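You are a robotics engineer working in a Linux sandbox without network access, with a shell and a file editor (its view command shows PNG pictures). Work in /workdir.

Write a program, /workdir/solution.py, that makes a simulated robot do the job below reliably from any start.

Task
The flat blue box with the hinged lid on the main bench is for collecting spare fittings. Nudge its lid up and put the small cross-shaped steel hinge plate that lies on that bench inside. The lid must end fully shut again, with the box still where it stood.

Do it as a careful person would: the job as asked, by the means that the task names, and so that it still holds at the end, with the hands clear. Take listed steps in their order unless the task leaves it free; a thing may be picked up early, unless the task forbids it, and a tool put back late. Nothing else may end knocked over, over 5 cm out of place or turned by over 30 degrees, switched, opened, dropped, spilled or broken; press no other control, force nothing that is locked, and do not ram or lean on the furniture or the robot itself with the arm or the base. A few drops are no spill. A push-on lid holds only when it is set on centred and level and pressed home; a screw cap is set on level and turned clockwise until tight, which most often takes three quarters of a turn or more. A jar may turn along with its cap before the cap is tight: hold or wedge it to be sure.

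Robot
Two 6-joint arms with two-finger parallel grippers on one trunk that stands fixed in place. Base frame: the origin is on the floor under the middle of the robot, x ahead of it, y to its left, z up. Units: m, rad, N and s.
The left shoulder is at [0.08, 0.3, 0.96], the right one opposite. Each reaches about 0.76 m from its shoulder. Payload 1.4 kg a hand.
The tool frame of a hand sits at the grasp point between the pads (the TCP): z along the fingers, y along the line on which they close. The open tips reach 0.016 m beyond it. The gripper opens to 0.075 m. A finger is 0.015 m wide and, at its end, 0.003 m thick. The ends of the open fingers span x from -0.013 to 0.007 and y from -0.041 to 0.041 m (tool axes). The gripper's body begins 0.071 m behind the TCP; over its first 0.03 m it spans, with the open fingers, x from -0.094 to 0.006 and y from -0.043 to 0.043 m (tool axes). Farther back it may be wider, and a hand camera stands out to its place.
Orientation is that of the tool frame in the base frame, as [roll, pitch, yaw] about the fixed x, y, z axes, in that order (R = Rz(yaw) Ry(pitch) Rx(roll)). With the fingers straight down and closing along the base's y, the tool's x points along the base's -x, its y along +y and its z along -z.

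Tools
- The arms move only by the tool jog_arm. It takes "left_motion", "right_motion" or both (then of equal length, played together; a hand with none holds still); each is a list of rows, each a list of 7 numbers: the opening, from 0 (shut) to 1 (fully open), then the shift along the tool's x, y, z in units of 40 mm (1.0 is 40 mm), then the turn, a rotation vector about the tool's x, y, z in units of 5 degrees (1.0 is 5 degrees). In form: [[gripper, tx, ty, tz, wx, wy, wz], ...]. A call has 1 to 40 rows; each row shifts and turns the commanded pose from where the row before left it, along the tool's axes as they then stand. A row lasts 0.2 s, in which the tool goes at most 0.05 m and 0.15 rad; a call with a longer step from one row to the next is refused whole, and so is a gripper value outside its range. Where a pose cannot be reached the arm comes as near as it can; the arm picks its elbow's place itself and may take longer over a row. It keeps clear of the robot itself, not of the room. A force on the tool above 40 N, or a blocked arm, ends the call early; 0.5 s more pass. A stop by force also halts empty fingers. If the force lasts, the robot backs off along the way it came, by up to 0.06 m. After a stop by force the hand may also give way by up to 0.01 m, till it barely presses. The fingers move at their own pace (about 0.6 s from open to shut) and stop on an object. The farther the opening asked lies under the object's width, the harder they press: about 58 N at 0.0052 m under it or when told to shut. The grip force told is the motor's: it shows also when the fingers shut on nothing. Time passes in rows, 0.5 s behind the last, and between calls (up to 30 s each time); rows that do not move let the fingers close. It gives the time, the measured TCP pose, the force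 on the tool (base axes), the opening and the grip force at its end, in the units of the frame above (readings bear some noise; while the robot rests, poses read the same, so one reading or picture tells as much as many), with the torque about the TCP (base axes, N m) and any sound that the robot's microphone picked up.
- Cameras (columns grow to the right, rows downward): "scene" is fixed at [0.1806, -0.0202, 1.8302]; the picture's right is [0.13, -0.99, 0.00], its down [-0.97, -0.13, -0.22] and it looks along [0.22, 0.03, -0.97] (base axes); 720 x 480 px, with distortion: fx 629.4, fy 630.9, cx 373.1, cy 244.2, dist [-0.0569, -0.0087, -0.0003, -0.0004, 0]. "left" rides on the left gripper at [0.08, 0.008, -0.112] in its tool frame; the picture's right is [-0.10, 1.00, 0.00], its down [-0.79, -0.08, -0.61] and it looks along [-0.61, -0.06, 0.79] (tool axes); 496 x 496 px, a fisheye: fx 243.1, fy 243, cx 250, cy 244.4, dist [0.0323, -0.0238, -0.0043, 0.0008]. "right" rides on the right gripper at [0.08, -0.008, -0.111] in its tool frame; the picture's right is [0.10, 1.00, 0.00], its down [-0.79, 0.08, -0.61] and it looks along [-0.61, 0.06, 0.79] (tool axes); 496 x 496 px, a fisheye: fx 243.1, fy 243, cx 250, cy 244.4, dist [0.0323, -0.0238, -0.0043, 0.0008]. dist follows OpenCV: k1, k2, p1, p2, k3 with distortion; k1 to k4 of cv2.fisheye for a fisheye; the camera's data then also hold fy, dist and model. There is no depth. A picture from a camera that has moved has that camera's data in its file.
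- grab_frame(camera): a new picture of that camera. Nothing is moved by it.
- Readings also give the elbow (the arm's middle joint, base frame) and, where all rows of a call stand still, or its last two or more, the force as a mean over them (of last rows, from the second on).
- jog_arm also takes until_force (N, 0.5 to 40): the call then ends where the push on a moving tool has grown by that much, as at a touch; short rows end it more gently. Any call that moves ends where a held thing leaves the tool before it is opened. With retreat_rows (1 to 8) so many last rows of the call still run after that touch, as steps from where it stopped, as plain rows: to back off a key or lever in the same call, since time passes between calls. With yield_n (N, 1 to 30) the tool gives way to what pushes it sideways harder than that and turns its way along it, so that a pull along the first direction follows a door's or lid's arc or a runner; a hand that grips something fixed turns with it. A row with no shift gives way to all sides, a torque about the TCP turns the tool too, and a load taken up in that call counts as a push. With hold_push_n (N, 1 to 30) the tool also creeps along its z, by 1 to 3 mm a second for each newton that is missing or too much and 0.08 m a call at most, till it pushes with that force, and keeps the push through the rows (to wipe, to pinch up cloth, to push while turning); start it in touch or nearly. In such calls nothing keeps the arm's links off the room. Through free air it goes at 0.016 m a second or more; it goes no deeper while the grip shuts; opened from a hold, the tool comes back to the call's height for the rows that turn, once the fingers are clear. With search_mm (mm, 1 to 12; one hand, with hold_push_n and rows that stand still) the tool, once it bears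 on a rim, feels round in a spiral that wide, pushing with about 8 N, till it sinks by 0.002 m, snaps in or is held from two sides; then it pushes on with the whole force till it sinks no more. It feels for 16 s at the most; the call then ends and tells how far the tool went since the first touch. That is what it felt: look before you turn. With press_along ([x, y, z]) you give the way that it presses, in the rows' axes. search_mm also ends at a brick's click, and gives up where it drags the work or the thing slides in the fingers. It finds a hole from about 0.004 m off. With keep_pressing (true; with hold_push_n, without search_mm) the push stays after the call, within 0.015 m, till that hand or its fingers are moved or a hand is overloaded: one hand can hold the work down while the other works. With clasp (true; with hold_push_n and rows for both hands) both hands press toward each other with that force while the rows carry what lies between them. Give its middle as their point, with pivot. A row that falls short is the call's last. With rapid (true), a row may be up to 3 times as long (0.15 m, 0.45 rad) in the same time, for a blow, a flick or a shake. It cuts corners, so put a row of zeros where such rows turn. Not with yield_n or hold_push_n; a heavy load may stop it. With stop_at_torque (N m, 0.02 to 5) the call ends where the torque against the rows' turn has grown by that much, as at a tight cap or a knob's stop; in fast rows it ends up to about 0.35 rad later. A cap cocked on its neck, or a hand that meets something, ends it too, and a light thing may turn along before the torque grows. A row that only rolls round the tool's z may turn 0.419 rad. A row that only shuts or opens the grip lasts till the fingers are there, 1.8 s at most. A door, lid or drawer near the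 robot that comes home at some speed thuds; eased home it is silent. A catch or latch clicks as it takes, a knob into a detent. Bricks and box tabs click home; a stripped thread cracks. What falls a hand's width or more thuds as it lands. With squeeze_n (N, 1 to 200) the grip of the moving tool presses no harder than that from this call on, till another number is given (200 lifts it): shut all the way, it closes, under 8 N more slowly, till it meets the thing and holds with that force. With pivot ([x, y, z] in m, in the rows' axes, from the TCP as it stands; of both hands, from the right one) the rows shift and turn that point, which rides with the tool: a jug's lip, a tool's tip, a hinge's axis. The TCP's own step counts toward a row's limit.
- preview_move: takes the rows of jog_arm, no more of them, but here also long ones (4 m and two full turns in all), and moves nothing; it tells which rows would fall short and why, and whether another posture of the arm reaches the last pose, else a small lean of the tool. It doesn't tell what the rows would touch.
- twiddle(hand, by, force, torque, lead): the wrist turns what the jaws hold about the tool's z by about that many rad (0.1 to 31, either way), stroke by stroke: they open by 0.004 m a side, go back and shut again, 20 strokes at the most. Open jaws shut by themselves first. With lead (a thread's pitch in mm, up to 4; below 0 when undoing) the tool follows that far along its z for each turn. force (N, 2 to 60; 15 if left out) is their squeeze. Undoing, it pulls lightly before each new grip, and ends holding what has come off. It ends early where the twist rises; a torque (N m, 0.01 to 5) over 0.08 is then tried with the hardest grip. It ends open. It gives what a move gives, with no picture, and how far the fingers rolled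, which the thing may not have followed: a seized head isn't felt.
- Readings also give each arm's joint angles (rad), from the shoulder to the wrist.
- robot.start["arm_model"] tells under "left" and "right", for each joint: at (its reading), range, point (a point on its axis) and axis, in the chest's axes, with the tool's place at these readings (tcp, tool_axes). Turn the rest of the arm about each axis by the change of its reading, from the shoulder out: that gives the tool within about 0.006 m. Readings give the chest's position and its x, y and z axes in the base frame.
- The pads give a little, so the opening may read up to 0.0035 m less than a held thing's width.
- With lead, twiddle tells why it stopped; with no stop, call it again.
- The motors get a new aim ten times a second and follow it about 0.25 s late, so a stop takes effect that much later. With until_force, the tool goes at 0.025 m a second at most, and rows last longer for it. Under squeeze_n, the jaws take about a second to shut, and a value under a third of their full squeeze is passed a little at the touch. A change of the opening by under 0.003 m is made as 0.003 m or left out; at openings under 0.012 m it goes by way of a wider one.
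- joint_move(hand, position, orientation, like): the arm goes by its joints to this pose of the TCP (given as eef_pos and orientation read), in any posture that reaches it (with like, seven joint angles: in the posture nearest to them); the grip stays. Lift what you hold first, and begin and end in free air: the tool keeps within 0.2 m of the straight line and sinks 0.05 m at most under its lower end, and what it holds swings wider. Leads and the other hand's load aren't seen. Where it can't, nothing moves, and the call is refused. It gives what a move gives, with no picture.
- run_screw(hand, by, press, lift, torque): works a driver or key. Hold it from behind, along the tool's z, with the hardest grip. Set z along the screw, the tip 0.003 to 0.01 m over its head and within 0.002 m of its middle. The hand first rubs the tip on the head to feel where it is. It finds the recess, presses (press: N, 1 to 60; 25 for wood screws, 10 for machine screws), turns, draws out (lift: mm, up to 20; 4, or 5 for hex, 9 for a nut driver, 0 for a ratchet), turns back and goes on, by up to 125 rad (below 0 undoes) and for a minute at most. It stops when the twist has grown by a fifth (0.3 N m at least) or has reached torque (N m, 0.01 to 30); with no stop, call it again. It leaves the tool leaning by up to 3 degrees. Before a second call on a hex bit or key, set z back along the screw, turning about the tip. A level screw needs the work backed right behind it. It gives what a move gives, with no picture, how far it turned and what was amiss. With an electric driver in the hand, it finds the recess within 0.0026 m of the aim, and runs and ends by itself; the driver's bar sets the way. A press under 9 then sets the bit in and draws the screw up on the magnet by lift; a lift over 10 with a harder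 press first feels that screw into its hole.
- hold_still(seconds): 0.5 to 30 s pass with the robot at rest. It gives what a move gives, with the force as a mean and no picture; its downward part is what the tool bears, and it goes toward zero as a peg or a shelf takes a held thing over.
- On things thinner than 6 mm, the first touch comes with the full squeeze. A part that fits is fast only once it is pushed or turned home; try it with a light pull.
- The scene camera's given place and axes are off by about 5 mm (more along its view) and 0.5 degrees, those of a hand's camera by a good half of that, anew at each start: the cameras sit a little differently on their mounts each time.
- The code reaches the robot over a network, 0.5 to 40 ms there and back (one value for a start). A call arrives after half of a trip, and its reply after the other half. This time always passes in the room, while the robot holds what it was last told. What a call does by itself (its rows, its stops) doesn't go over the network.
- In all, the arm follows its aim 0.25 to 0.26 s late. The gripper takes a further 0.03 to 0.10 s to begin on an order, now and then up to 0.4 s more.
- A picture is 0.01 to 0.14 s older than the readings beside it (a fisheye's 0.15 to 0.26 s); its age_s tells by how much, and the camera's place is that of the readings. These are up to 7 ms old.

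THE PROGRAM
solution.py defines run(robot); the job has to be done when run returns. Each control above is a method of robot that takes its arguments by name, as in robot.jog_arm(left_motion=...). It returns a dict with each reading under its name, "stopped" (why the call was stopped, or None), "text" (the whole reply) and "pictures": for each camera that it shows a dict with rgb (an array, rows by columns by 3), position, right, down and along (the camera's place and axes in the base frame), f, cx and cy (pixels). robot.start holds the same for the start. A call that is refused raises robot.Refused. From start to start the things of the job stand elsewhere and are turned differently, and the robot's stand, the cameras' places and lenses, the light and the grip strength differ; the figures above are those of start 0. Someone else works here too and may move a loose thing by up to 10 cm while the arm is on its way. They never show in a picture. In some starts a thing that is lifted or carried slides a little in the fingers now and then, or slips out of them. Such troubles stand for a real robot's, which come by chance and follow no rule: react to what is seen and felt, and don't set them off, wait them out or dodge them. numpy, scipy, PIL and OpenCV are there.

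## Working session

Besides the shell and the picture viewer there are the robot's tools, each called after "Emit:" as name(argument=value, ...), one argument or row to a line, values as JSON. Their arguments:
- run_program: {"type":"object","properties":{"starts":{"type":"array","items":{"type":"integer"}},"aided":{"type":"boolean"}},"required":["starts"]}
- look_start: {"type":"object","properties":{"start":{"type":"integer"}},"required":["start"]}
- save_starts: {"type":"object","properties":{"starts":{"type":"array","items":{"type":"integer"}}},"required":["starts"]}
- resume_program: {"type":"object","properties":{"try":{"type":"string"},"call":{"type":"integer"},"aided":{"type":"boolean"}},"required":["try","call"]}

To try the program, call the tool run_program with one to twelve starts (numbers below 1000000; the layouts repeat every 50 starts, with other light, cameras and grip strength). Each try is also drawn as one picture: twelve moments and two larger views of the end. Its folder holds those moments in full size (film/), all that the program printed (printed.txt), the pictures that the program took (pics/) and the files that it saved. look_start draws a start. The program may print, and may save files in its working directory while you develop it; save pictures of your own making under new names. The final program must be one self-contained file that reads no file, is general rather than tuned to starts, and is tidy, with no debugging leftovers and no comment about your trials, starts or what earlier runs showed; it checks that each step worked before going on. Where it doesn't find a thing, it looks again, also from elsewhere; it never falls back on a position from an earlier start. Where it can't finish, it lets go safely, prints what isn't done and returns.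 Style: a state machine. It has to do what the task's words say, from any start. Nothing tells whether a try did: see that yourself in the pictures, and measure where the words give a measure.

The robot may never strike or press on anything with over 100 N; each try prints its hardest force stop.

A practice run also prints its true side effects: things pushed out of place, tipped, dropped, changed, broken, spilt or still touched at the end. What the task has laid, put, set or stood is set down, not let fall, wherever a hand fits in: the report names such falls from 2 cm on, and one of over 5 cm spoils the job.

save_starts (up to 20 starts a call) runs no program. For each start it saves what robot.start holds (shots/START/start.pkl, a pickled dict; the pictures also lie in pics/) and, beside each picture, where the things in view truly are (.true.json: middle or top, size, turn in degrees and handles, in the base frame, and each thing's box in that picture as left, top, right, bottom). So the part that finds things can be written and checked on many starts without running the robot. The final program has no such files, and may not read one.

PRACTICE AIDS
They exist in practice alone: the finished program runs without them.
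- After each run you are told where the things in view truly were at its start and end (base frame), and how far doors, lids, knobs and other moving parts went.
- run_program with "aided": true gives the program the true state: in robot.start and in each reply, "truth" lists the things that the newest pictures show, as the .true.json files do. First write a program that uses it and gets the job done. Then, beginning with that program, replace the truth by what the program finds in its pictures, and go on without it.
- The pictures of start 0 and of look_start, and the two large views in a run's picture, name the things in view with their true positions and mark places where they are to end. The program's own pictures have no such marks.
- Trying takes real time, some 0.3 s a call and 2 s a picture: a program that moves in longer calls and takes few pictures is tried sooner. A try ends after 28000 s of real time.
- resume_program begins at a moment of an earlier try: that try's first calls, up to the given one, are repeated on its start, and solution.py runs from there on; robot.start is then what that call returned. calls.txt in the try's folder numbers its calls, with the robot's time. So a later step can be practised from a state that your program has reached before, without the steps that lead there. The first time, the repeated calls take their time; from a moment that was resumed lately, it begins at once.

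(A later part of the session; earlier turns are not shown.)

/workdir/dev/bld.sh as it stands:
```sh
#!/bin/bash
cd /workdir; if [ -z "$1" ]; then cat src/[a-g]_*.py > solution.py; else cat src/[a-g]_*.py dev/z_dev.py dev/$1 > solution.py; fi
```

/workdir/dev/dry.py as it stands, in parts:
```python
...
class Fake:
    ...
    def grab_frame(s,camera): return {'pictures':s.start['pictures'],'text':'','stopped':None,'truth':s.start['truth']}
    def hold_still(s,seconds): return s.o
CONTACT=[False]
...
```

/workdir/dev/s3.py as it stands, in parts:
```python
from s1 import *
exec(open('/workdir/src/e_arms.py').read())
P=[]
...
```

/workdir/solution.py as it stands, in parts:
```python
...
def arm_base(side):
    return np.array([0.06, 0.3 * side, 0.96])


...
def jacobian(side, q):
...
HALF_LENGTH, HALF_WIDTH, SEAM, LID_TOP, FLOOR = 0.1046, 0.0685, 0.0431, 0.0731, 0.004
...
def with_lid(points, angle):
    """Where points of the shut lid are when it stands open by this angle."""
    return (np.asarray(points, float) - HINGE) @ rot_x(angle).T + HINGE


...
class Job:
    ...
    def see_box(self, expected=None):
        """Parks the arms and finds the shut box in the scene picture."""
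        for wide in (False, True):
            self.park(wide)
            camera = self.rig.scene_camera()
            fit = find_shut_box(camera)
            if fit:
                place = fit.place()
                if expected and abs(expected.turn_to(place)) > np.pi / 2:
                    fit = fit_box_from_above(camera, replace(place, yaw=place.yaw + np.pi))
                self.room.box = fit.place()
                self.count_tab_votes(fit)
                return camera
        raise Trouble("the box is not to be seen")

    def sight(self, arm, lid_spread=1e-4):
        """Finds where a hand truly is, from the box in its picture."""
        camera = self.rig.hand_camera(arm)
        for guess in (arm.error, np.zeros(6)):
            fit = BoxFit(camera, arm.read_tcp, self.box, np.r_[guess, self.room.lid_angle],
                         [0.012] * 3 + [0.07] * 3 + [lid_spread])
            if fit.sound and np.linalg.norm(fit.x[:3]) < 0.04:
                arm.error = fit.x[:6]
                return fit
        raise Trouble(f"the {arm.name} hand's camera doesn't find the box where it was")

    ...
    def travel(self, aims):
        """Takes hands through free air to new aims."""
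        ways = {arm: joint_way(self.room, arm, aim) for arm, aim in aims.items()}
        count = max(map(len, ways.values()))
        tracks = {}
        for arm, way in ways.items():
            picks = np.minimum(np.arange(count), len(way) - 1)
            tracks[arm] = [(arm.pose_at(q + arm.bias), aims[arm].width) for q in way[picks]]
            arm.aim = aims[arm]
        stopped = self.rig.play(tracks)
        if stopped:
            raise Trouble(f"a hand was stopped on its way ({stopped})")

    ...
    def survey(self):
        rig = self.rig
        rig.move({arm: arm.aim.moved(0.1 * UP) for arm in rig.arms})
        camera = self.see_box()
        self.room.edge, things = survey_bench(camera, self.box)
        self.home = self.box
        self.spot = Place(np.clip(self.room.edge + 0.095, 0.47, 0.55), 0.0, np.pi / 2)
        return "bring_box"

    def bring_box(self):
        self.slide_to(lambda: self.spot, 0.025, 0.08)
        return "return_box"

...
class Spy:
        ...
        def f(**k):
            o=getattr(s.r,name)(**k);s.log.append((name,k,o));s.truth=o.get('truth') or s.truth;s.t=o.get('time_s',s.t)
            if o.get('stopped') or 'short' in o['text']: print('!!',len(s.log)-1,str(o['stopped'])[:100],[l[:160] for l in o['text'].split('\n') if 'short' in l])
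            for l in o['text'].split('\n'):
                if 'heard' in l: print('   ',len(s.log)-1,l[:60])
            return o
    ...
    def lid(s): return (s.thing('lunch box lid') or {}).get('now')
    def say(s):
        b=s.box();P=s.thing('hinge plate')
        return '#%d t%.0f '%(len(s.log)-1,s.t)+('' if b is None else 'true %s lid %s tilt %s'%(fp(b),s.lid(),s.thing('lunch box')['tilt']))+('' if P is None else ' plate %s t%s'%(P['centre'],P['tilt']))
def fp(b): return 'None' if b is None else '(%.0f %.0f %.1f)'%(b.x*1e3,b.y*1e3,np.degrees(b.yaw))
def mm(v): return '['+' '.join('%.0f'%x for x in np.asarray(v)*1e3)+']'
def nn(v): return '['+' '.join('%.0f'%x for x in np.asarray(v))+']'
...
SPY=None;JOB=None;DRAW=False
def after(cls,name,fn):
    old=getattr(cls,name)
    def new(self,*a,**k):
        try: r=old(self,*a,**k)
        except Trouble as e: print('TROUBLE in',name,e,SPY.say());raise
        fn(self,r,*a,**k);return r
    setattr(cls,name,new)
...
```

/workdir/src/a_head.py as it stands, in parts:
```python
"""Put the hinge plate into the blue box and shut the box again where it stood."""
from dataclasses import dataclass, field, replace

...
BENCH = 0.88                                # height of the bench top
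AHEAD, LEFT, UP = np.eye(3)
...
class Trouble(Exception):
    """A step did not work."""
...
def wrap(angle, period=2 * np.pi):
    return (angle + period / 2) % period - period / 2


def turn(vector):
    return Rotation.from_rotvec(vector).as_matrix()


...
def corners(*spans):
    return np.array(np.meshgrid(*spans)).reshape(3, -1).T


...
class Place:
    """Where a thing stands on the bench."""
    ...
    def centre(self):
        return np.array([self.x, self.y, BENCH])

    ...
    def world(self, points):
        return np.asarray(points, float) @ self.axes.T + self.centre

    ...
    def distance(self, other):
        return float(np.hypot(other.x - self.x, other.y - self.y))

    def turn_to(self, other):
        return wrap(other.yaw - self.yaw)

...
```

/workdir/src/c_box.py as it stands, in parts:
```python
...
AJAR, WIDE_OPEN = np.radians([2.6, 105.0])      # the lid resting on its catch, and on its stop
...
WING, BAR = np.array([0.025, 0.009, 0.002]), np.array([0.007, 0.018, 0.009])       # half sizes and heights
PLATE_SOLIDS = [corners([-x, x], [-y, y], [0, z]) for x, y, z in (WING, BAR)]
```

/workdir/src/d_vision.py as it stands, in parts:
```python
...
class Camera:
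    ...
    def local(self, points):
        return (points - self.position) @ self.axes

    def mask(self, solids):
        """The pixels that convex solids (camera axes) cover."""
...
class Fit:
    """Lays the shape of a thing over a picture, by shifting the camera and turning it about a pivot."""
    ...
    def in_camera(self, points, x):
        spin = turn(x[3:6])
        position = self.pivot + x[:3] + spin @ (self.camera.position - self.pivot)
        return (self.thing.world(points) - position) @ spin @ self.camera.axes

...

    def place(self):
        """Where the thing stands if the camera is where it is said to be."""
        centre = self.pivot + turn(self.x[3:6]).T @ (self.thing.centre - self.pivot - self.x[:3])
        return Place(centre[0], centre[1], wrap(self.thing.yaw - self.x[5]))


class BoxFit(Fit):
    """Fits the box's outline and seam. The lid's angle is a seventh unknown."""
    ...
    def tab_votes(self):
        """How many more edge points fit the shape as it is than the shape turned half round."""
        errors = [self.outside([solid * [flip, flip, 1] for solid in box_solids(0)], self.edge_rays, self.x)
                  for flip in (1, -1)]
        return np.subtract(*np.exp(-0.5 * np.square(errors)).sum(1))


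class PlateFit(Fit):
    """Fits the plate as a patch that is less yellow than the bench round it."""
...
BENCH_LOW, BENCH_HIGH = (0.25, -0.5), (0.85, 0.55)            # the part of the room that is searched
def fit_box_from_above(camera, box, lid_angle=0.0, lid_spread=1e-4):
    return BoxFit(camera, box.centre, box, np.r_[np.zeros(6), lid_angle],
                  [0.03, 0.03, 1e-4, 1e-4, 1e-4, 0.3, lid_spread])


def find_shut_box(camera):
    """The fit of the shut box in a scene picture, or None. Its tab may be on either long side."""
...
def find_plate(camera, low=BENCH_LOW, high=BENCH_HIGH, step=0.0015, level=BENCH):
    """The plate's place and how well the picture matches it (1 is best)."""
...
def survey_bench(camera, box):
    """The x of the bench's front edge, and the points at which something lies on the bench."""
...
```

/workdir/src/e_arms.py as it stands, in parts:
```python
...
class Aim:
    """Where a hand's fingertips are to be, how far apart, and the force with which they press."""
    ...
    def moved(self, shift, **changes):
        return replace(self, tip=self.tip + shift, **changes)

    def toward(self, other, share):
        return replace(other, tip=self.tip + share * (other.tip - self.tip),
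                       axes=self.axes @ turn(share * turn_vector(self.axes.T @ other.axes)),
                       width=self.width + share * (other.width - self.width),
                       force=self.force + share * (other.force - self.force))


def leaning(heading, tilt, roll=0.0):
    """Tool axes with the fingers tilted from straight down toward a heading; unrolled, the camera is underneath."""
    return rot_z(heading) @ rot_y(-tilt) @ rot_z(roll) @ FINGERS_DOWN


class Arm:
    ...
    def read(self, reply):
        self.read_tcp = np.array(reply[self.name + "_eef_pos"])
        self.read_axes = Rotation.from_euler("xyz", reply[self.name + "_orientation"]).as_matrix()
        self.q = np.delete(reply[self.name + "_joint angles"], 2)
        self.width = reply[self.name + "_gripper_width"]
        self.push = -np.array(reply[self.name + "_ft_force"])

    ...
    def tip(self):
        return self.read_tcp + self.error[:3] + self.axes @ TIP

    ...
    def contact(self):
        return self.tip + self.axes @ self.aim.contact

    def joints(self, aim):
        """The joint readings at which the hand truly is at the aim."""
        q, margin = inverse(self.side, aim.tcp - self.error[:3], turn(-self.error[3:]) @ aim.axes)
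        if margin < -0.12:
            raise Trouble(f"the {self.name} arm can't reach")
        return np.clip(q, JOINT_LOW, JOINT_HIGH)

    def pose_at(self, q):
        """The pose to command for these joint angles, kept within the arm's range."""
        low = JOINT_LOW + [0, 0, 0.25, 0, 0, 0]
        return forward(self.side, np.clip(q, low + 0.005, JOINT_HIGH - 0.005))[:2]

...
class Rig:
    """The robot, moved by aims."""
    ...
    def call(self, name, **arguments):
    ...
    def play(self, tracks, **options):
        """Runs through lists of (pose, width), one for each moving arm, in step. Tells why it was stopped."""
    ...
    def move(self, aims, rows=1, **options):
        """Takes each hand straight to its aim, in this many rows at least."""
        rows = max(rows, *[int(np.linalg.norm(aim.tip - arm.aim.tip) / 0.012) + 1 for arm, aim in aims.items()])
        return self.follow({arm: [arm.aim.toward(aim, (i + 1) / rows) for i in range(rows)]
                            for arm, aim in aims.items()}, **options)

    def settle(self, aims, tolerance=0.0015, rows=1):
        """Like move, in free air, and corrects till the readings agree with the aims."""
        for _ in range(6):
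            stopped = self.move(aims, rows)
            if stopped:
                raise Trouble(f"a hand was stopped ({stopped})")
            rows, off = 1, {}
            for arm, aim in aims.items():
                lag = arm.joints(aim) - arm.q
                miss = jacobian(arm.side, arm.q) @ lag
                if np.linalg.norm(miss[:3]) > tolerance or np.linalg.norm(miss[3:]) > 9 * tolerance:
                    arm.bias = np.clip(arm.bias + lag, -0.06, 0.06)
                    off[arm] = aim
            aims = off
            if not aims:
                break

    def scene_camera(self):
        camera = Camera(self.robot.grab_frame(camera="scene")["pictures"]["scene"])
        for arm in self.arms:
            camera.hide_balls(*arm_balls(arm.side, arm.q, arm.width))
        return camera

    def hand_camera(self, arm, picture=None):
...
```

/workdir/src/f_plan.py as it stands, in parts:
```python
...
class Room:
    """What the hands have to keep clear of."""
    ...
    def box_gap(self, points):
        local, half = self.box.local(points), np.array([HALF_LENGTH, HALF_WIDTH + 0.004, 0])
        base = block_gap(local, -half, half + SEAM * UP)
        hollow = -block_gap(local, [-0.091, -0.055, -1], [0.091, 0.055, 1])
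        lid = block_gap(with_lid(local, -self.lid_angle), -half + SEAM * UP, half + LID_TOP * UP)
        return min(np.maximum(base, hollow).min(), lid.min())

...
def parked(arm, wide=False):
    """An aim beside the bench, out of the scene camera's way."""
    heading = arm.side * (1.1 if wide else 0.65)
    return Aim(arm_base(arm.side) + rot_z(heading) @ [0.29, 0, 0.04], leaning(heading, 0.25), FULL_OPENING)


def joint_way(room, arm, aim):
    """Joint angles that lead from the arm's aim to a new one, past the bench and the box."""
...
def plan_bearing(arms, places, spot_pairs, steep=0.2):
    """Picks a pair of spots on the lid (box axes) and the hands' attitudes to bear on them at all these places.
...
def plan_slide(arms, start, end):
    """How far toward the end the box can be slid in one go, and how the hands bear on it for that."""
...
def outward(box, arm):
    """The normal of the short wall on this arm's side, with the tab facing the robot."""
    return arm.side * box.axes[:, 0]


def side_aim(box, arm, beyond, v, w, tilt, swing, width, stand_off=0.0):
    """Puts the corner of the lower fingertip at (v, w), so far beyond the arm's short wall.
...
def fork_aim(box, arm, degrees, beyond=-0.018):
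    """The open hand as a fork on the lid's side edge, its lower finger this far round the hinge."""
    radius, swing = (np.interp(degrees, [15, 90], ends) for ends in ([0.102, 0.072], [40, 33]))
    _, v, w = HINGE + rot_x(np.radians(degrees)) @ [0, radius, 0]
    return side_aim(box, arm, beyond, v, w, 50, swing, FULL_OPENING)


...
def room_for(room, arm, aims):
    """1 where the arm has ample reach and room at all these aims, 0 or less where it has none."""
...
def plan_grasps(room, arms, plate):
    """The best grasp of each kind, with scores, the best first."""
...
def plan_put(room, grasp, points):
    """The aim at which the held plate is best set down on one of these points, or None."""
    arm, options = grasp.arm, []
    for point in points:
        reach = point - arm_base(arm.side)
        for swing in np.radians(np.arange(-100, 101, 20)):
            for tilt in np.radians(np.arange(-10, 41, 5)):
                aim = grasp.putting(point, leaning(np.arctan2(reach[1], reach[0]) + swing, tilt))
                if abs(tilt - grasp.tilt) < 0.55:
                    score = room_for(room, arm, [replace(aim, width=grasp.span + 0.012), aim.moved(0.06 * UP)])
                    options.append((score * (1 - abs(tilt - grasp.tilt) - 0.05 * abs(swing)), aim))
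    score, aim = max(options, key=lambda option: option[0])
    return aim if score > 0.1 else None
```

```bash
cd /workdir/src
cat >> f_plan.py <<'E'
def plan_draw(room, arms, plate, ends):
    """The arm, its axes and the one of these ends with which a fingertip best draws the plate there; or None."""
    top, options = BAR[2] * UP, []
    for end in ends:
        way = np.linspace(plate.centre, end.centre, 12)
        room_left = min(1.0, (room.box_gap(way + SEAM * UP) - 0.02) / 0.02)
        for arm in arms if room_left > 0 else ():
            reach = plate.centre - arm_base(arm.side)
            for swing, tilt, roll in corners([-0.5, 0, 0.5], [0.2, 0.4, 0.6, 0.75, 0.9, 1.0], [-1, 0, 1]):
                axes = leaning(np.arctan2(reach[1], reach[0]) + swing, tilt, roll)
                aims = [Aim(point + top, axes) for point in (way[0], way[0] + 0.03 * UP, way[4], way[-1])]
                score = min(room_left, room_for(room, arm, aims)) * (1 - 0.3 * tilt - 0.1 * abs(roll))
                options.append((score - 0.3 * plate.distance(end), score, (arm, axes, end)))
    return max((option for option in options if option[1] > 0.1), key=lambda option: option[0], default=[None])[-1]


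E
cat > g_job.py <<'E'
# ---------------------------------------------------------------- the job

SLIDE_PRESS = 9.0           # N with which each hand bears on the lid to slide the box
DRAW_PRESS = 6.0            # N with which a fingertip bears on the plate to draw it along
WEDGE_V = 0.034             # how far toward the tab the fingertips enter the seam
PLATE_MATCH = 0.7           # a picture that matches less than this doesn't show the plate


class Job:
    """Each state is a method that returns the name of the next."""

    def __init__(self, robot):
        self.rig = Rig(robot)
        self.room = Room()
        self.home = None            # where the box stood
        self.spot = None            # where it is opened, with its tab toward the robot
        self.tab_votes = 0.0        # the evidence that the tab is on the side where it is taken to be
        self.plate = None           # where the plate was last seen on the bench
        self.grasp = None
        self.way_out = {}           # the aims by which hands in touch with something back off
        self.touched = self.stowed = self.shut = False

    @property
    def box(self):
        return self.room.box

    # ---- looking

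    def count_tab_votes(self, fit):
        self.tab_votes += fit.tab_votes()
        if self.tab_votes < 0:
            self.tab_votes = -self.tab_votes
            self.room.box, self.home = (place and replace(place, yaw=wrap(place.yaw + np.pi))
                                        for place in (self.box, self.home))

    def see_box(self):
        """Parks the arms and finds the box and its lid in the scene picture."""
        for wide in (False, True):
            self.park(wide)
            camera = self.rig.scene_camera()
            fits = [find_shut_box(camera)]
            if fits[0] and self.box and abs(self.box.turn_to(fits[0].place())) > np.pi / 2:
                fits = [fit_box_from_above(camera, replace(fits[0].place(), yaw=fits[0].place().yaw + np.pi))]
            if self.touched:
                fits.append(fit_box_from_above(camera, self.box, WIDE_OPEN))
            fits = [fit for fit in fits if fit and fit.sound]
            if fits:
                fit = max(fits, key=lambda fit: fit.matches)
                self.room.box, self.room.lid_angle = fit.place(), fit.guess[6]
                if not self.touched:
                    self.home = self.box
                if not self.room.lid_angle:
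                    self.count_tab_votes(fit)
                return camera
        raise Trouble("the box is not to be seen")

    def see_plate(self, camera):
        """Finds the plate on the bench: in this scene picture, or in another with the arms farther aside."""
        for again in (False, True):
            if again:
                self.park(wide=True)
                camera = self.rig.scene_camera()
            plate, match = find_plate(camera, (self.room.edge - 0.04, BENCH_LOW[1]))
            if match > PLATE_MATCH:
                self.plate = plate
                return
        raise Trouble("the plate is not to be seen")

    def plate_inside(self, camera):
        reach = np.array([0.13, 0.13])
        plate, match = find_plate(camera, self.box.centre[:2] - reach, self.box.centre[:2] + reach, level=BENCH + FLOOR)
        return match > 0.6 and (abs(self.box.local(plate.centre)[:2]) < [0.09, 0.055]).all()

    def sight(self, arm, lid_spread=1e-4):
        """Finds where a hand truly is, from the box in its picture. Gives the lid's angle."""
        camera = self.rig.hand_camera(arm)
        for guess in (arm.error, np.zeros(6)):
            fit = BoxFit(camera, arm.read_tcp, self.box, np.r_[guess, self.room.lid_angle],
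                         [0.012] * 3 + [0.07] * 3 + [lid_spread])
            if fit.sound and np.linalg.norm(fit.x[:3]) < 0.045:
                arm.error = fit.x[:6]
                return fit.x[6]
        raise Trouble(f"the {arm.name} hand's camera doesn't find the box where it was")

    def sight_plate(self, arm):
        """Finds where a hand truly is, from the plate in its picture."""
        camera = self.rig.hand_camera(arm)
        seen = Fit(camera, arm.read_tcp, self.plate, arm.error, np.ones(6)).corrected_camera()
        plate, match = find_plate(seen, self.plate.centre[:2] - 0.07, self.plate.centre[:2] + 0.07, 0.001)
        guess = arm.error + np.r_[self.plate.centre - plate.centre, np.zeros(3)]
        fit = PlateFit(camera, arm.read_tcp, self.plate, guess, [0.01, 0.01, 0.006, 0.04, 0.04, 0.15])
        if fit.match < PLATE_MATCH or np.linalg.norm(fit.x[:3]) > 0.045 or abs(fit.x[5]) > 0.25:
            raise Trouble("the plate is no longer where it was")
        arm.error = fit.x

    # ---- moving

    def travel(self, aims):
        """Takes hands through free air to new aims."""
        ways = {arm: joint_way(self.room, arm, aim) for arm, aim in aims.items()}
        count = max(map(len, ways.values()))
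        tracks = {}
        for arm, way in ways.items():
            picks = np.minimum(np.arange(count), len(way) - 1)
            tracks[arm] = [(arm.pose_at(q + arm.bias), aims[arm].width) for q in way[picks]]
            arm.aim = aims[arm]
        stopped = self.rig.play(tracks)
        if stopped:
            raise Trouble(f"a hand was stopped on its way ({stopped})")

    def park(self, wide=False):
        aims = {arm: parked(arm, wide) for arm in self.rig.arms}
        aims = {arm: aim for arm, aim in aims.items() if np.linalg.norm(aim.tip - arm.aim.tip) > 0.01}
        if aims:
            self.travel(aims)

    def back_off(self):
        """Takes the force off the hands and draws them out of touch."""
        way_out, self.way_out = self.way_out, {}
        if way_out:
            self.rig.move({arm: Aim(arm.tip, arm.aim.axes, arm.aim.width) for arm in way_out}, 3)
            self.rig.move({arm: arm.aim.moved(shift) for arm, shift in way_out.items()})

    def drag(self, aims_at, press):
        """Fingertips that hover near aims_at(0) bear down there and move on to aims_at(1)."""
        rig, first, last = self.rig, aims_at(0.0), aims_at(1.0)
        rig.settle({arm: aim.moved(0.014 * UP) for arm, aim in first.items()}, 0.0025)
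        self.way_out = {arm: 0.035 * UP for arm in first}
        lead = {arm: 0.002 * UP for arm in first}
        count = int(max(np.linalg.norm(last[arm].tip - first[arm].tip) for arm in first) / 0.035) + 1
        for step in range(count + 6):
            aims = aims_at(min(step / count, 1.0))
            stopped = rig.move({arm: aim.moved(lead[arm], force=-press * UP) for arm, aim in aims.items()},
                               5 if step == 0 else 1)
            misses = {arm: (aim.tip - arm.tip) * [1, 1, 0] for arm, aim in aims.items()}
            worst = max(map(np.linalg.norm, misses.values()))
            if stopped or worst > 0.045 or step >= count and worst < 0.002:
                break
            for arm in first:
                lead[arm] += 0.8 * misses[arm]
        rig.move({arm: replace(arm.aim, tip=np.r_[arm.tip[:2], arm.aim.tip[2]]) for arm in first}, 2)
        self.back_off()

    def slide(self, end):
        """Both hands bear on the lid and take the box along, toward this end."""
        start = self.box
        end, bearing = plan_slide(self.rig.arms, start, end)
        length = max(np.linalg.norm(end.world(spot) - start.world(spot)) for spot, _ in bearing.values())
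        stretch = 1 + min(0.004 / length, 0.5)          # the fingers give, so the box trails them

        def aims_at(share):
            place = start.toward(end, share * stretch)
            return {arm: Aim(place.world(spot), axes) for arm, (spot, axes) in bearing.items()}

        self.travel({arm: aim.moved(0.04 * UP) for arm, aim in aims_at(0).items()})
        for arm in bearing:
            self.sight(arm)
        self.touched = True
        self.drag(aims_at, SLIDE_PRESS)
        self.room.box = end

    def next_slide(self, goal):
        """The next place on the way to a goal. The box is turned far only at the work spot, which has room."""
        turning = self.box.turn_to(goal)
        if abs(turning) < 0.3:
            return goal
        if self.box.distance(self.spot) > 0.03:
            return replace(self.spot, yaw=self.box.yaw)
        return replace(self.spot, yaw=self.box.yaw + turning / np.ceil(abs(turning) / 1.15))

    def plate_in_the_way(self):
        """Whether the box would meet the plate, or leave no room to take it."""
        track = np.linspace(self.box.centre, self.spot.centre, 10)
        grasps = plan_grasps(Room(self.room.edge, self.spot, WIDE_OPEN), self.rig.arms, self.plate)
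        swept = min(Room(box=replace(self.box, x=x, y=y)).box_gap([self.plate.centre + SEAM * UP]) for x, y, _ in track)
        return swept < 0.045 or self.plate.distance(self.spot) < 0.165 or not grasps or grasps[0][0] < 0.55

    # ---- states

    def start(self):
        self.rig.move({arm: arm.aim.moved(0.1 * UP) for arm in self.rig.arms})
        return "take_stock"

    def take_stock(self):
        """Looks at the bench with the hands away and decides what is to do next."""
        camera = self.see_box()
        if not self.spot:
            self.room.edge, things = survey_bench(camera, self.box)
            self.spot = Place(max(self.room.edge + 0.08, 0.48), 0.0, np.pi / 2)
        if self.room.lid_angle:
            self.stowed = self.plate_inside(camera)
            if self.stowed:
                return "lower_lid"
            self.see_plate(camera)
            grasps = plan_grasps(self.room, self.rig.arms, self.plate)
            return "pick_plate" if grasps and grasps[0][0] > 0.4 else "draw_plate"
        if self.stowed:
            if not self.shut:
                return "press_lid"
            at_home = self.box.distance(self.home) < 0.005 and abs(self.box.turn_to(self.home)) < 0.04
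            return None if at_home else "return_box"
        self.see_plate(camera)
        if self.plate_in_the_way():
            return "draw_plate"
        at_spot = self.box.distance(self.spot) < 0.025 and abs(self.box.turn_to(self.spot)) < 0.08
        return "unlatch" if at_spot else "bring_box"

    def draw_plate(self):
        """A fingertip draws the plate to a free place within easy reach."""
        plate = self.plate
        ends = [Place(max(self.room.edge + x, 0.44), y, plate.yaw) for x in (0.06, 0.1) for y in (0.22, 0.27)]
        plan = plan_draw(self.room, self.rig.arms, plate, ends)
        if not plan:
            raise Trouble("the plate is out of reach")
        arm, axes, end = plan
        top = (BAR[2] + 0.006 * abs(axes[2, 0])) * UP

        def aims_at(share):
            return {arm: Aim(plate.toward(end, share).centre + top, axes)}

        self.travel({arm: aims_at(0)[arm].moved(0.06 * UP)})
        self.sight_plate(arm)
        self.rig.settle({arm: aims_at(0)[arm].moved(0.03 * UP)}, 0.003)
        self.sight_plate(arm)
        self.drag(aims_at, DRAW_PRESS)
        return "take_stock"

    def bring_box(self):
        self.slide(self.next_slide(self.spot))
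        return "take_stock"

    def lid_from_beside(self, aims):
        """Settles both hands beside the box and gives the lid's angle as their cameras see it."""
        self.rig.settle(aims, 0.003)
        return np.mean([self.sight(arm, 0.1) for arm in aims])

    def unlatch(self):
        """A fingertip on either side wedges into the seam and nudges the lid off its catch."""
        rig, box = self.rig, self.box
        out = {arm: outward(box, arm) for arm in rig.arms}
        wedges = {arm: side_aim(box, arm, 0.0, WEDGE_V, 0.05, 45, 25, 0.04, 5) for arm in rig.arms}
        beside = {arm: aim.moved(0.02 * out[arm]) for arm, aim in wedges.items()}
        self.travel({arm: aim.moved(0.05 * UP) for arm, aim in beside.items()})
        for arm in rig.arms:
            self.sight(arm)
        if self.lid_from_beside(beside) > AJAR / 2:
            return "raise_lid"
        self.touched = True
        rig.settle({arm: aim.moved(0.003 * out[arm]) for arm, aim in wedges.items()})
        self.way_out = {arm: 0.025 * out[arm] for arm in rig.arms}
        lead = {arm: np.zeros(3) for arm in rig.arms}

        def squeeze(force, rows=2):
            stopped = rig.move({arm: aim.moved(lead[arm], force=-force * (out[arm] + 0.09 * UP))
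                                for arm, aim in wedges.items()}, rows)
            for arm in rig.arms:
                lead[arm] += 0.8 * (WEDGE_V - box.local(arm.contact)[1]) * box.axes[:, 1]
            return stopped

        def spacing():
            return np.linalg.norm(rig.left.tip - rig.right.tip)

        for force in (4, 8, 12):
            squeeze(force)
        for _ in range(8):
            sliding = [arm for arm in rig.arms if arm.push[2] > -6.5 and arm.contact[2] > BENCH + 0.03]
            if not sliding:
                break
            for arm in sliding:
                lead[arm] -= 0.007 * UP
            squeeze(force, 4)
        for force in (14, 16, 18, 20, 22, 24, 26, 28):
            before = spacing()
            for arm in rig.arms:
                lead[arm] += np.clip(0.0025 * (-arm.push[2] - 2), -0.005, 0.01) * UP
            if squeeze(force) or before - spacing() > 0.0025:
                break
        for share in (0.7, 0.4, 0.1):
            for arm in rig.arms:
                lead[arm][2] *= 0.6
            squeeze(share * force)
        self.back_off()
        if self.lid_from_beside(beside) < AJAR / 2:
            raise Trouble("the lid is still on its catch")
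        return "raise_lid"

    def swing_lid(self, degrees):
        """The fork goes round the hinge through these angles."""
        arm = self.rig.right
        for angle in degrees:
            aim = fork_aim(self.box, arm, angle)
            stopped = self.rig.move({arm: aim}, 3)
            if stopped:
                raise Trouble(f"the hand was stopped at the lid ({stopped})")
            arm.catch_up()

    def raise_lid(self):
        """The right hand's lower finger slips into the gap and takes the lid up to its stop."""
        rig, arm = self.rig, self.rig.right
        self.room.lid_angle = AJAR
        self.travel({rig.left: parked(rig.left), arm: fork_aim(self.box, arm, 3, 0.03)})
        self.sight(arm)
        rig.settle({arm: fork_aim(self.box, arm, -2, 0.012)})
        self.sight(arm)
        self.way_out = {arm: 0.05 * outward(self.box, arm)}
        for angle, beyond in ((-2, 0.003), (0, -0.001), (2, -0.005), (4, -0.009), (7, -0.014), (11, -0.018)):
            rig.settle({arm: fork_aim(self.box, arm, angle, beyond)}, 0.002)
        if self.sight(arm, 0.2) < np.radians(8):
            raise Trouble("the finger didn't get under the lid")
        self.swing_lid((22, 35, 48, 60, 70, 78, 86, 94))
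        self.room.lid_angle = WIDE_OPEN
        rig.settle({arm: arm.aim}, 0.003)
        self.back_off()
        return "take_stock"

    def pick_plate(self):
        grasp = plan_grasps(self.room, self.rig.arms, self.plate)[0][1]
        rig, arm, aim = self.rig, grasp.arm, grasp.aim
        self.travel({arm: aim.moved(0.06 * UP)})
        self.sight_plate(arm)
        rig.settle({arm: aim.moved(0.025 * UP)}, 0.002)
        self.sight_plate(arm)
        rig.settle({arm: aim.moved(0.014 * UP)})
        self.way_out = {arm: 0.04 * UP}
        bias = arm.bias
        rig.settle({arm: aim.moved(-0.0015 * UP)}, rows=3)
        rig.move({arm: replace(arm.aim, width=0.0)})
        rig.call("hold_still", seconds=0.5)
        arm.bias = bias
        self.grasp = grasp
        rig.settle({arm: arm.aim.moved(0.02 * UP)}, 0.004, 3)
        if abs(arm.width - grasp.span) > 0.006:
            raise Trouble("the plate is not in the fingers")
        return "put_plate"

    def put_plate(self):
        """Carries the plate low over the rim and sets it down on the box's floor."""
        rig, grasp, box = self.rig, self.grasp, self.box
        arm = grasp.arm
        aim = plan_put(self.room, grasp, [box.world([u, 0.008, FLOOR]) for u in (-0.03, 0, 0.03)])
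        if not aim:
            raise Trouble("the hand doesn't fit into the box")
        over = aim.moved((SEAM + 0.008 - FLOOR) * UP)
        before = arm.aim.toward(over, 0.0)
        rig.settle({arm: replace(before, tip=np.r_[before.tip[:2], over.tip[2]])}, 0.003)
        self.sight(arm)
        for share in (0.33, 0.5, 1.0):
            rig.settle({arm: arm.aim.toward(over, share)}, 0.004)
        self.sight(arm)
        rig.settle({arm: aim.moved(0.012 * UP)}, 0.002)
        self.way_out = {arm: 0.08 * UP}
        bias = arm.bias
        rig.settle({arm: aim.moved(-0.002 * UP)}, rows=3)
        rig.move({arm: replace(arm.aim, width=grasp.span + 0.014)}, 4)
        arm.bias, self.grasp = bias, None
        self.back_off()
        return "take_stock"

    def lower_lid(self):
        """The fork takes the standing lid and eases it down onto its catch."""
        rig, arm = self.rig, self.rig.right
        self.travel({arm: fork_aim(self.box, arm, 94, 0.04)})
        self.sight(arm)
        rig.settle({arm: fork_aim(self.box, arm, 94, 0.015)}, 0.002)
        self.sight(arm)
        self.way_out = {arm: 0.05 * outward(self.box, arm)}
        rig.settle({arm: fork_aim(self.box, arm, 94)}, 0.003)
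        self.swing_lid((84, 72, 60, 50, 40, 30, 20, 12))
        self.room.lid_angle = AJAR
        for angle, beyond in ((8, -0.014), (5, -0.006), (4, 0.005)):
            rig.settle({arm: fork_aim(self.box, arm, angle, beyond)}, 0.002)
        self.way_out = {arm: 0.03 * outward(self.box, arm) + 0.01 * UP}
        self.back_off()
        return "take_stock"

    def press_lid(self):
        """Both hands press the lid home near its tab, harder and harder till the catch clicks."""
        rig, box = self.rig, self.box
        spots = [[with_lid([arm.side * u, 0.04, LID_TOP], AJAR) for arm in rig.arms] for u in (0.06, 0.075)]
        _, bearing = plan_bearing(rig.arms, [box], spots, steep=0.6)
        if not bearing:
            raise Trouble("the lid can't be reached with both hands")
        aims = {arm: Aim(box.world(spot), axes) for arm, (spot, axes) in bearing.items()}
        above = {arm: aim.moved(0.04 * UP) for arm, aim in aims.items()}
        self.travel(above)
        for arm in aims:
            self.sight(arm, 0.1)
        rig.settle({arm: aim.moved(0.012 * UP) for arm, aim in aims.items()}, 0.003)
        self.way_out = {arm: 0.045 * UP for arm in aims}
        rig.clicked = False
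        for force in range(3, 22, 2):
            if rig.move({arm: replace(aim, force=-force * UP) for arm, aim in aims.items()}, 3) or rig.clicked:
                break
        self.back_off()
        if not rig.clicked and np.mean([self.sight(arm, 0.1) for arm in aims]) > AJAR / 2:
            raise Trouble("the lid didn't catch")
        self.shut = True
        return "take_stock"

    def return_box(self):
        self.slide(self.next_slide(self.home))
        return "take_stock"


def run(robot):
    job, state = Job(robot), "start"
    while state:
        state = getattr(job, state)()
E
python - <<'E'
s=open('d_vision.py').read()
s=s.replace('''    def place(self):
        """Where the thing stands''','''    def corrected_camera(self):
        camera, spin = copy(self.camera), turn(self.x[3:6])
        camera.position = self.pivot + self.x[:3] + spin @ (camera.position - self.pivot)
        camera.axes = spin @ camera.axes
        return camera

    def place(self):
        """Where the thing stands''')
open('d_vision.py','w').write(s)
s=open('a_head.py').read()
s=s.replace("from dataclasses","from copy import copy\nfrom dataclasses")
open('a_head.py','w').write(s)
s=open('e_arms.py').read()
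s=s.replace('''    def pose_at(self, q):''','''    def lag(self):
        """By how much the joints trail the aim."""
        return self.joints(self.aim) - self.q

    def catch_up(self):
        self.bias = np.clip(self.bias + self.lag(), -0.06, 0.06)

    def pose_at(self, q):''')
s=s.replace('''                lag = arm.joints(aim) - arm.q
                miss = jacobian(arm.side, arm.q) @ lag
''','''                miss = jacobian(arm.side, arm.q) @ arm.lag()
''').replace("                    arm.bias = np.clip(arm.bias + lag, -0.06, 0.06)\n","                    arm.catch_up()\n")
open('e_arms.py','w').write(s)
s=open('f_plan.py').read()
s=s.replace("    score, aim = max(options, key=lambda option: option[0])\n    return aim if score > 0.1 else None\n\n\n","    score, aim = max(options, key=lambda option: option[0])\n    return aim if score > 0.1 else None\n\n\n")
open('f_plan.py','w').write(s)
E
cd /workdir; cat > dev/x2.py <<'E'
DRAW=True
STATES='start take_stock draw_plate bring_box unlatch raise_lid pick_plate put_plate lower_lid press_lid return_box'.split()
for n in STATES: after(Job,n,lambda j,r,n=n:print(n,'->',r,*(('seen',fp(j.box),'lid %.0f'%np.degrees(j.room.lid_angle),'plate',fp(j.plate),'votes %.0f'%j.tab_votes) if n=='take_stock' else ()),SPY.say()))
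after(Job,'sight',lambda j,a,arm,sp=0:print('  sight',len(SPY.log)-1,arm.name,mm(arm.error[:3]),np.degrees(arm.error[3:]).round(1),'lid %.1f / %s'%(np.degrees(a),SPY.lid()) if sp else ''))
_pi=PlateFit.__init__
def _pinit(f,*a):
    _pi(f,*a);cam=f.camera;im=cv2.resize(cam.rgb[...,::-1].copy(),None,fx=2,fy=2,interpolation=cv2.INTER_CUBIC)
    for S in PLATE_SOLIDS: cv2.drawContours(im,[c*2 for c in cv2.findContours(cam.mask([f.in_camera(S,f.x)]),cv2.RETR_LIST,cv2.CHAIN_APPROX_NONE)[0]],-1,(0,0,255),1)
    cv2.imwrite('fit%03d.png'%(len(SPY.log)-1),im);print('  platefit',len(SPY.log)-1,mm(f.guess[:3]),mm(f.x[:3]),np.degrees(f.x[3:]).round(1),'match %.2f'%f.match,'doubt',mm(getattr(f,'doubt',np.zeros(3))[:3]*10))
PlateFit.__init__=_pinit
def tr(rig,r,aims,*a,**k):
    j=JOB
    if j.way_out and j.state in TRACE:
        print('    ',len(SPY.log)-1,fp(SPY.box()),SPY.lid(),*['| %s p%s w%.0f'%(mm(j.box.local(arm.contact)),nn(arm.push@j.box.axes),arm.width*1e3) for arm in aims])
after(Rig,'move',tr)
TRACE=('unlatch','raise_lid','lower_lid','press_lid','pick_plate','put_plate')
def main(robot):
    job=Job(robot);job.state='start';k=0
    while job.state and k<30: job.state=getattr(job,job.state)();k+=1
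E
dev/bld.sh x2.py; python -c "import runpy;runpy.run_path('solution.py')" && echo ok; wc -l src/*.py
```

```text
ok
  101 src/a_head.py
   85 src/b_kin.py
   55 src/c_box.py
  372 src/d_vision.py
  185 src/e_arms.py
  231 src/f_plan.py
  408 src/g_job.py
 1437 total
```

Emit:
run_program(
  starts=[72],
  aided=true,
)

```text
start 72: the program crashed; ended at 10 s after 5 calls; force stops 0; side effects: none; picture: runs/058_start72/film.png
truly, at the start (base frame, m): hinge plate middle [0.598, 0.165, 0.884], turned 180.0 degrees; round knob middle [0.635, -0.258, 0.892], turned 90.0 degrees; lunch box middle [0.536, -0.06, 0.901], turned -97.0 degrees; lunch box lid middle [0.533, -0.06, 0.947], turned to -0.0 degrees (shut 0.0, open 105.0); filled trim board middle [0.8, -0.35, 0.889], turned -88.0 degrees; freshly glued block middle [0.51, 0.69, 0.905], turned -88.0 degrees; freshly glued block middle [0.57, 0.69, 0.905], turned -90.0 degrees; dark pine sample middle [0.675, 0.64, 0.89], turned -87.0 degrees; mitred return piece middle [0.77, -0.55, 0.889], turned -90.0 degrees
truly, at the end (base frame, m): hinge plate middle [0.598, 0.165, 0.884], turned 180.0 degrees; lunch box lid middle [0.533, -0.06, 0.947], turned to -0.0 degrees (shut 0.0, open 105.0); lunch box middle [0.536, -0.06, 0.901], turned -97.0 degrees; middle runner screw middle [0.84, 0.35, 0.91], slid to 0.0 (shut 0.0, open 0.014); marked drawer front middle [0.84, -0.03, 0.901], turned -90.0 degrees; freshly filled sample board middle [0.55, -0.73, 0.889], turned -93.0 degrees; round knob middle [0.635, -0.258, 0.892], turned 90.0 degrees
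truly, parts that move: lunch box lid turns from 0 (shut) to 105 (open) degrees: -0 at the start, -0 to -0 on the way, -0 at the end; middle runner screw slides from 0 (shut) to 14 (open) mm: 0 at the start, 0 to 0 on the way, 0 at the end
start -> take_stock #1 t2 true (536 -60 83.1) lid -0.0 tilt 0 plate [0.598, 0.165, 0.884] t0
take_stock -> draw_plate seen (537 -54 82.6) lid 0 plate (602 172 -2.0) votes 26 #3 t4  plate [0.598, 0.165, 0.884] t0
  platefit 5 [-4 12 0] [8 18 -4] [-2.3  8.  -1.4] match 0.69 doubt [19 22 21]
TROUBLE in draw_plate the plate is no longer where it was #5 t10 true (536 -60 83.1) lid -0.0 tilt 0 plate [0.598, 0.165, 0.884] t0
end #5 t10 true (536 -60 83.1) lid -0.0 tilt 0 plate [0.598, 0.165, 0.884] t0 cpu 2
Traceback (most recent call last):
  File "solution.py", line 1495, in run
    try: main(SPY)
         ~~~~^^^^^
  File "solution.py", line 1516, in main
    while job.state and k<30: job.state=getattr(job,job.state)();k+=1
                                        ~~~~~~~~~~~~~~~~~~~~~~^^
  File "solution.py", line 1479, in new
    try: r=old(self,*a,**k)
           ~~~^^^^^^^^^^^^^
  File "solution.py", line 1251, in draw_plate
    self.sight_plate(arm)
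    ~~~~~~~~~~~~~~~~^^^^^
  File "solution.py", line 1122, in sight_plate
    raise Trouble("the plate is no longer where it was")
<run_path>.Trouble: the plate is no longer where it was
```

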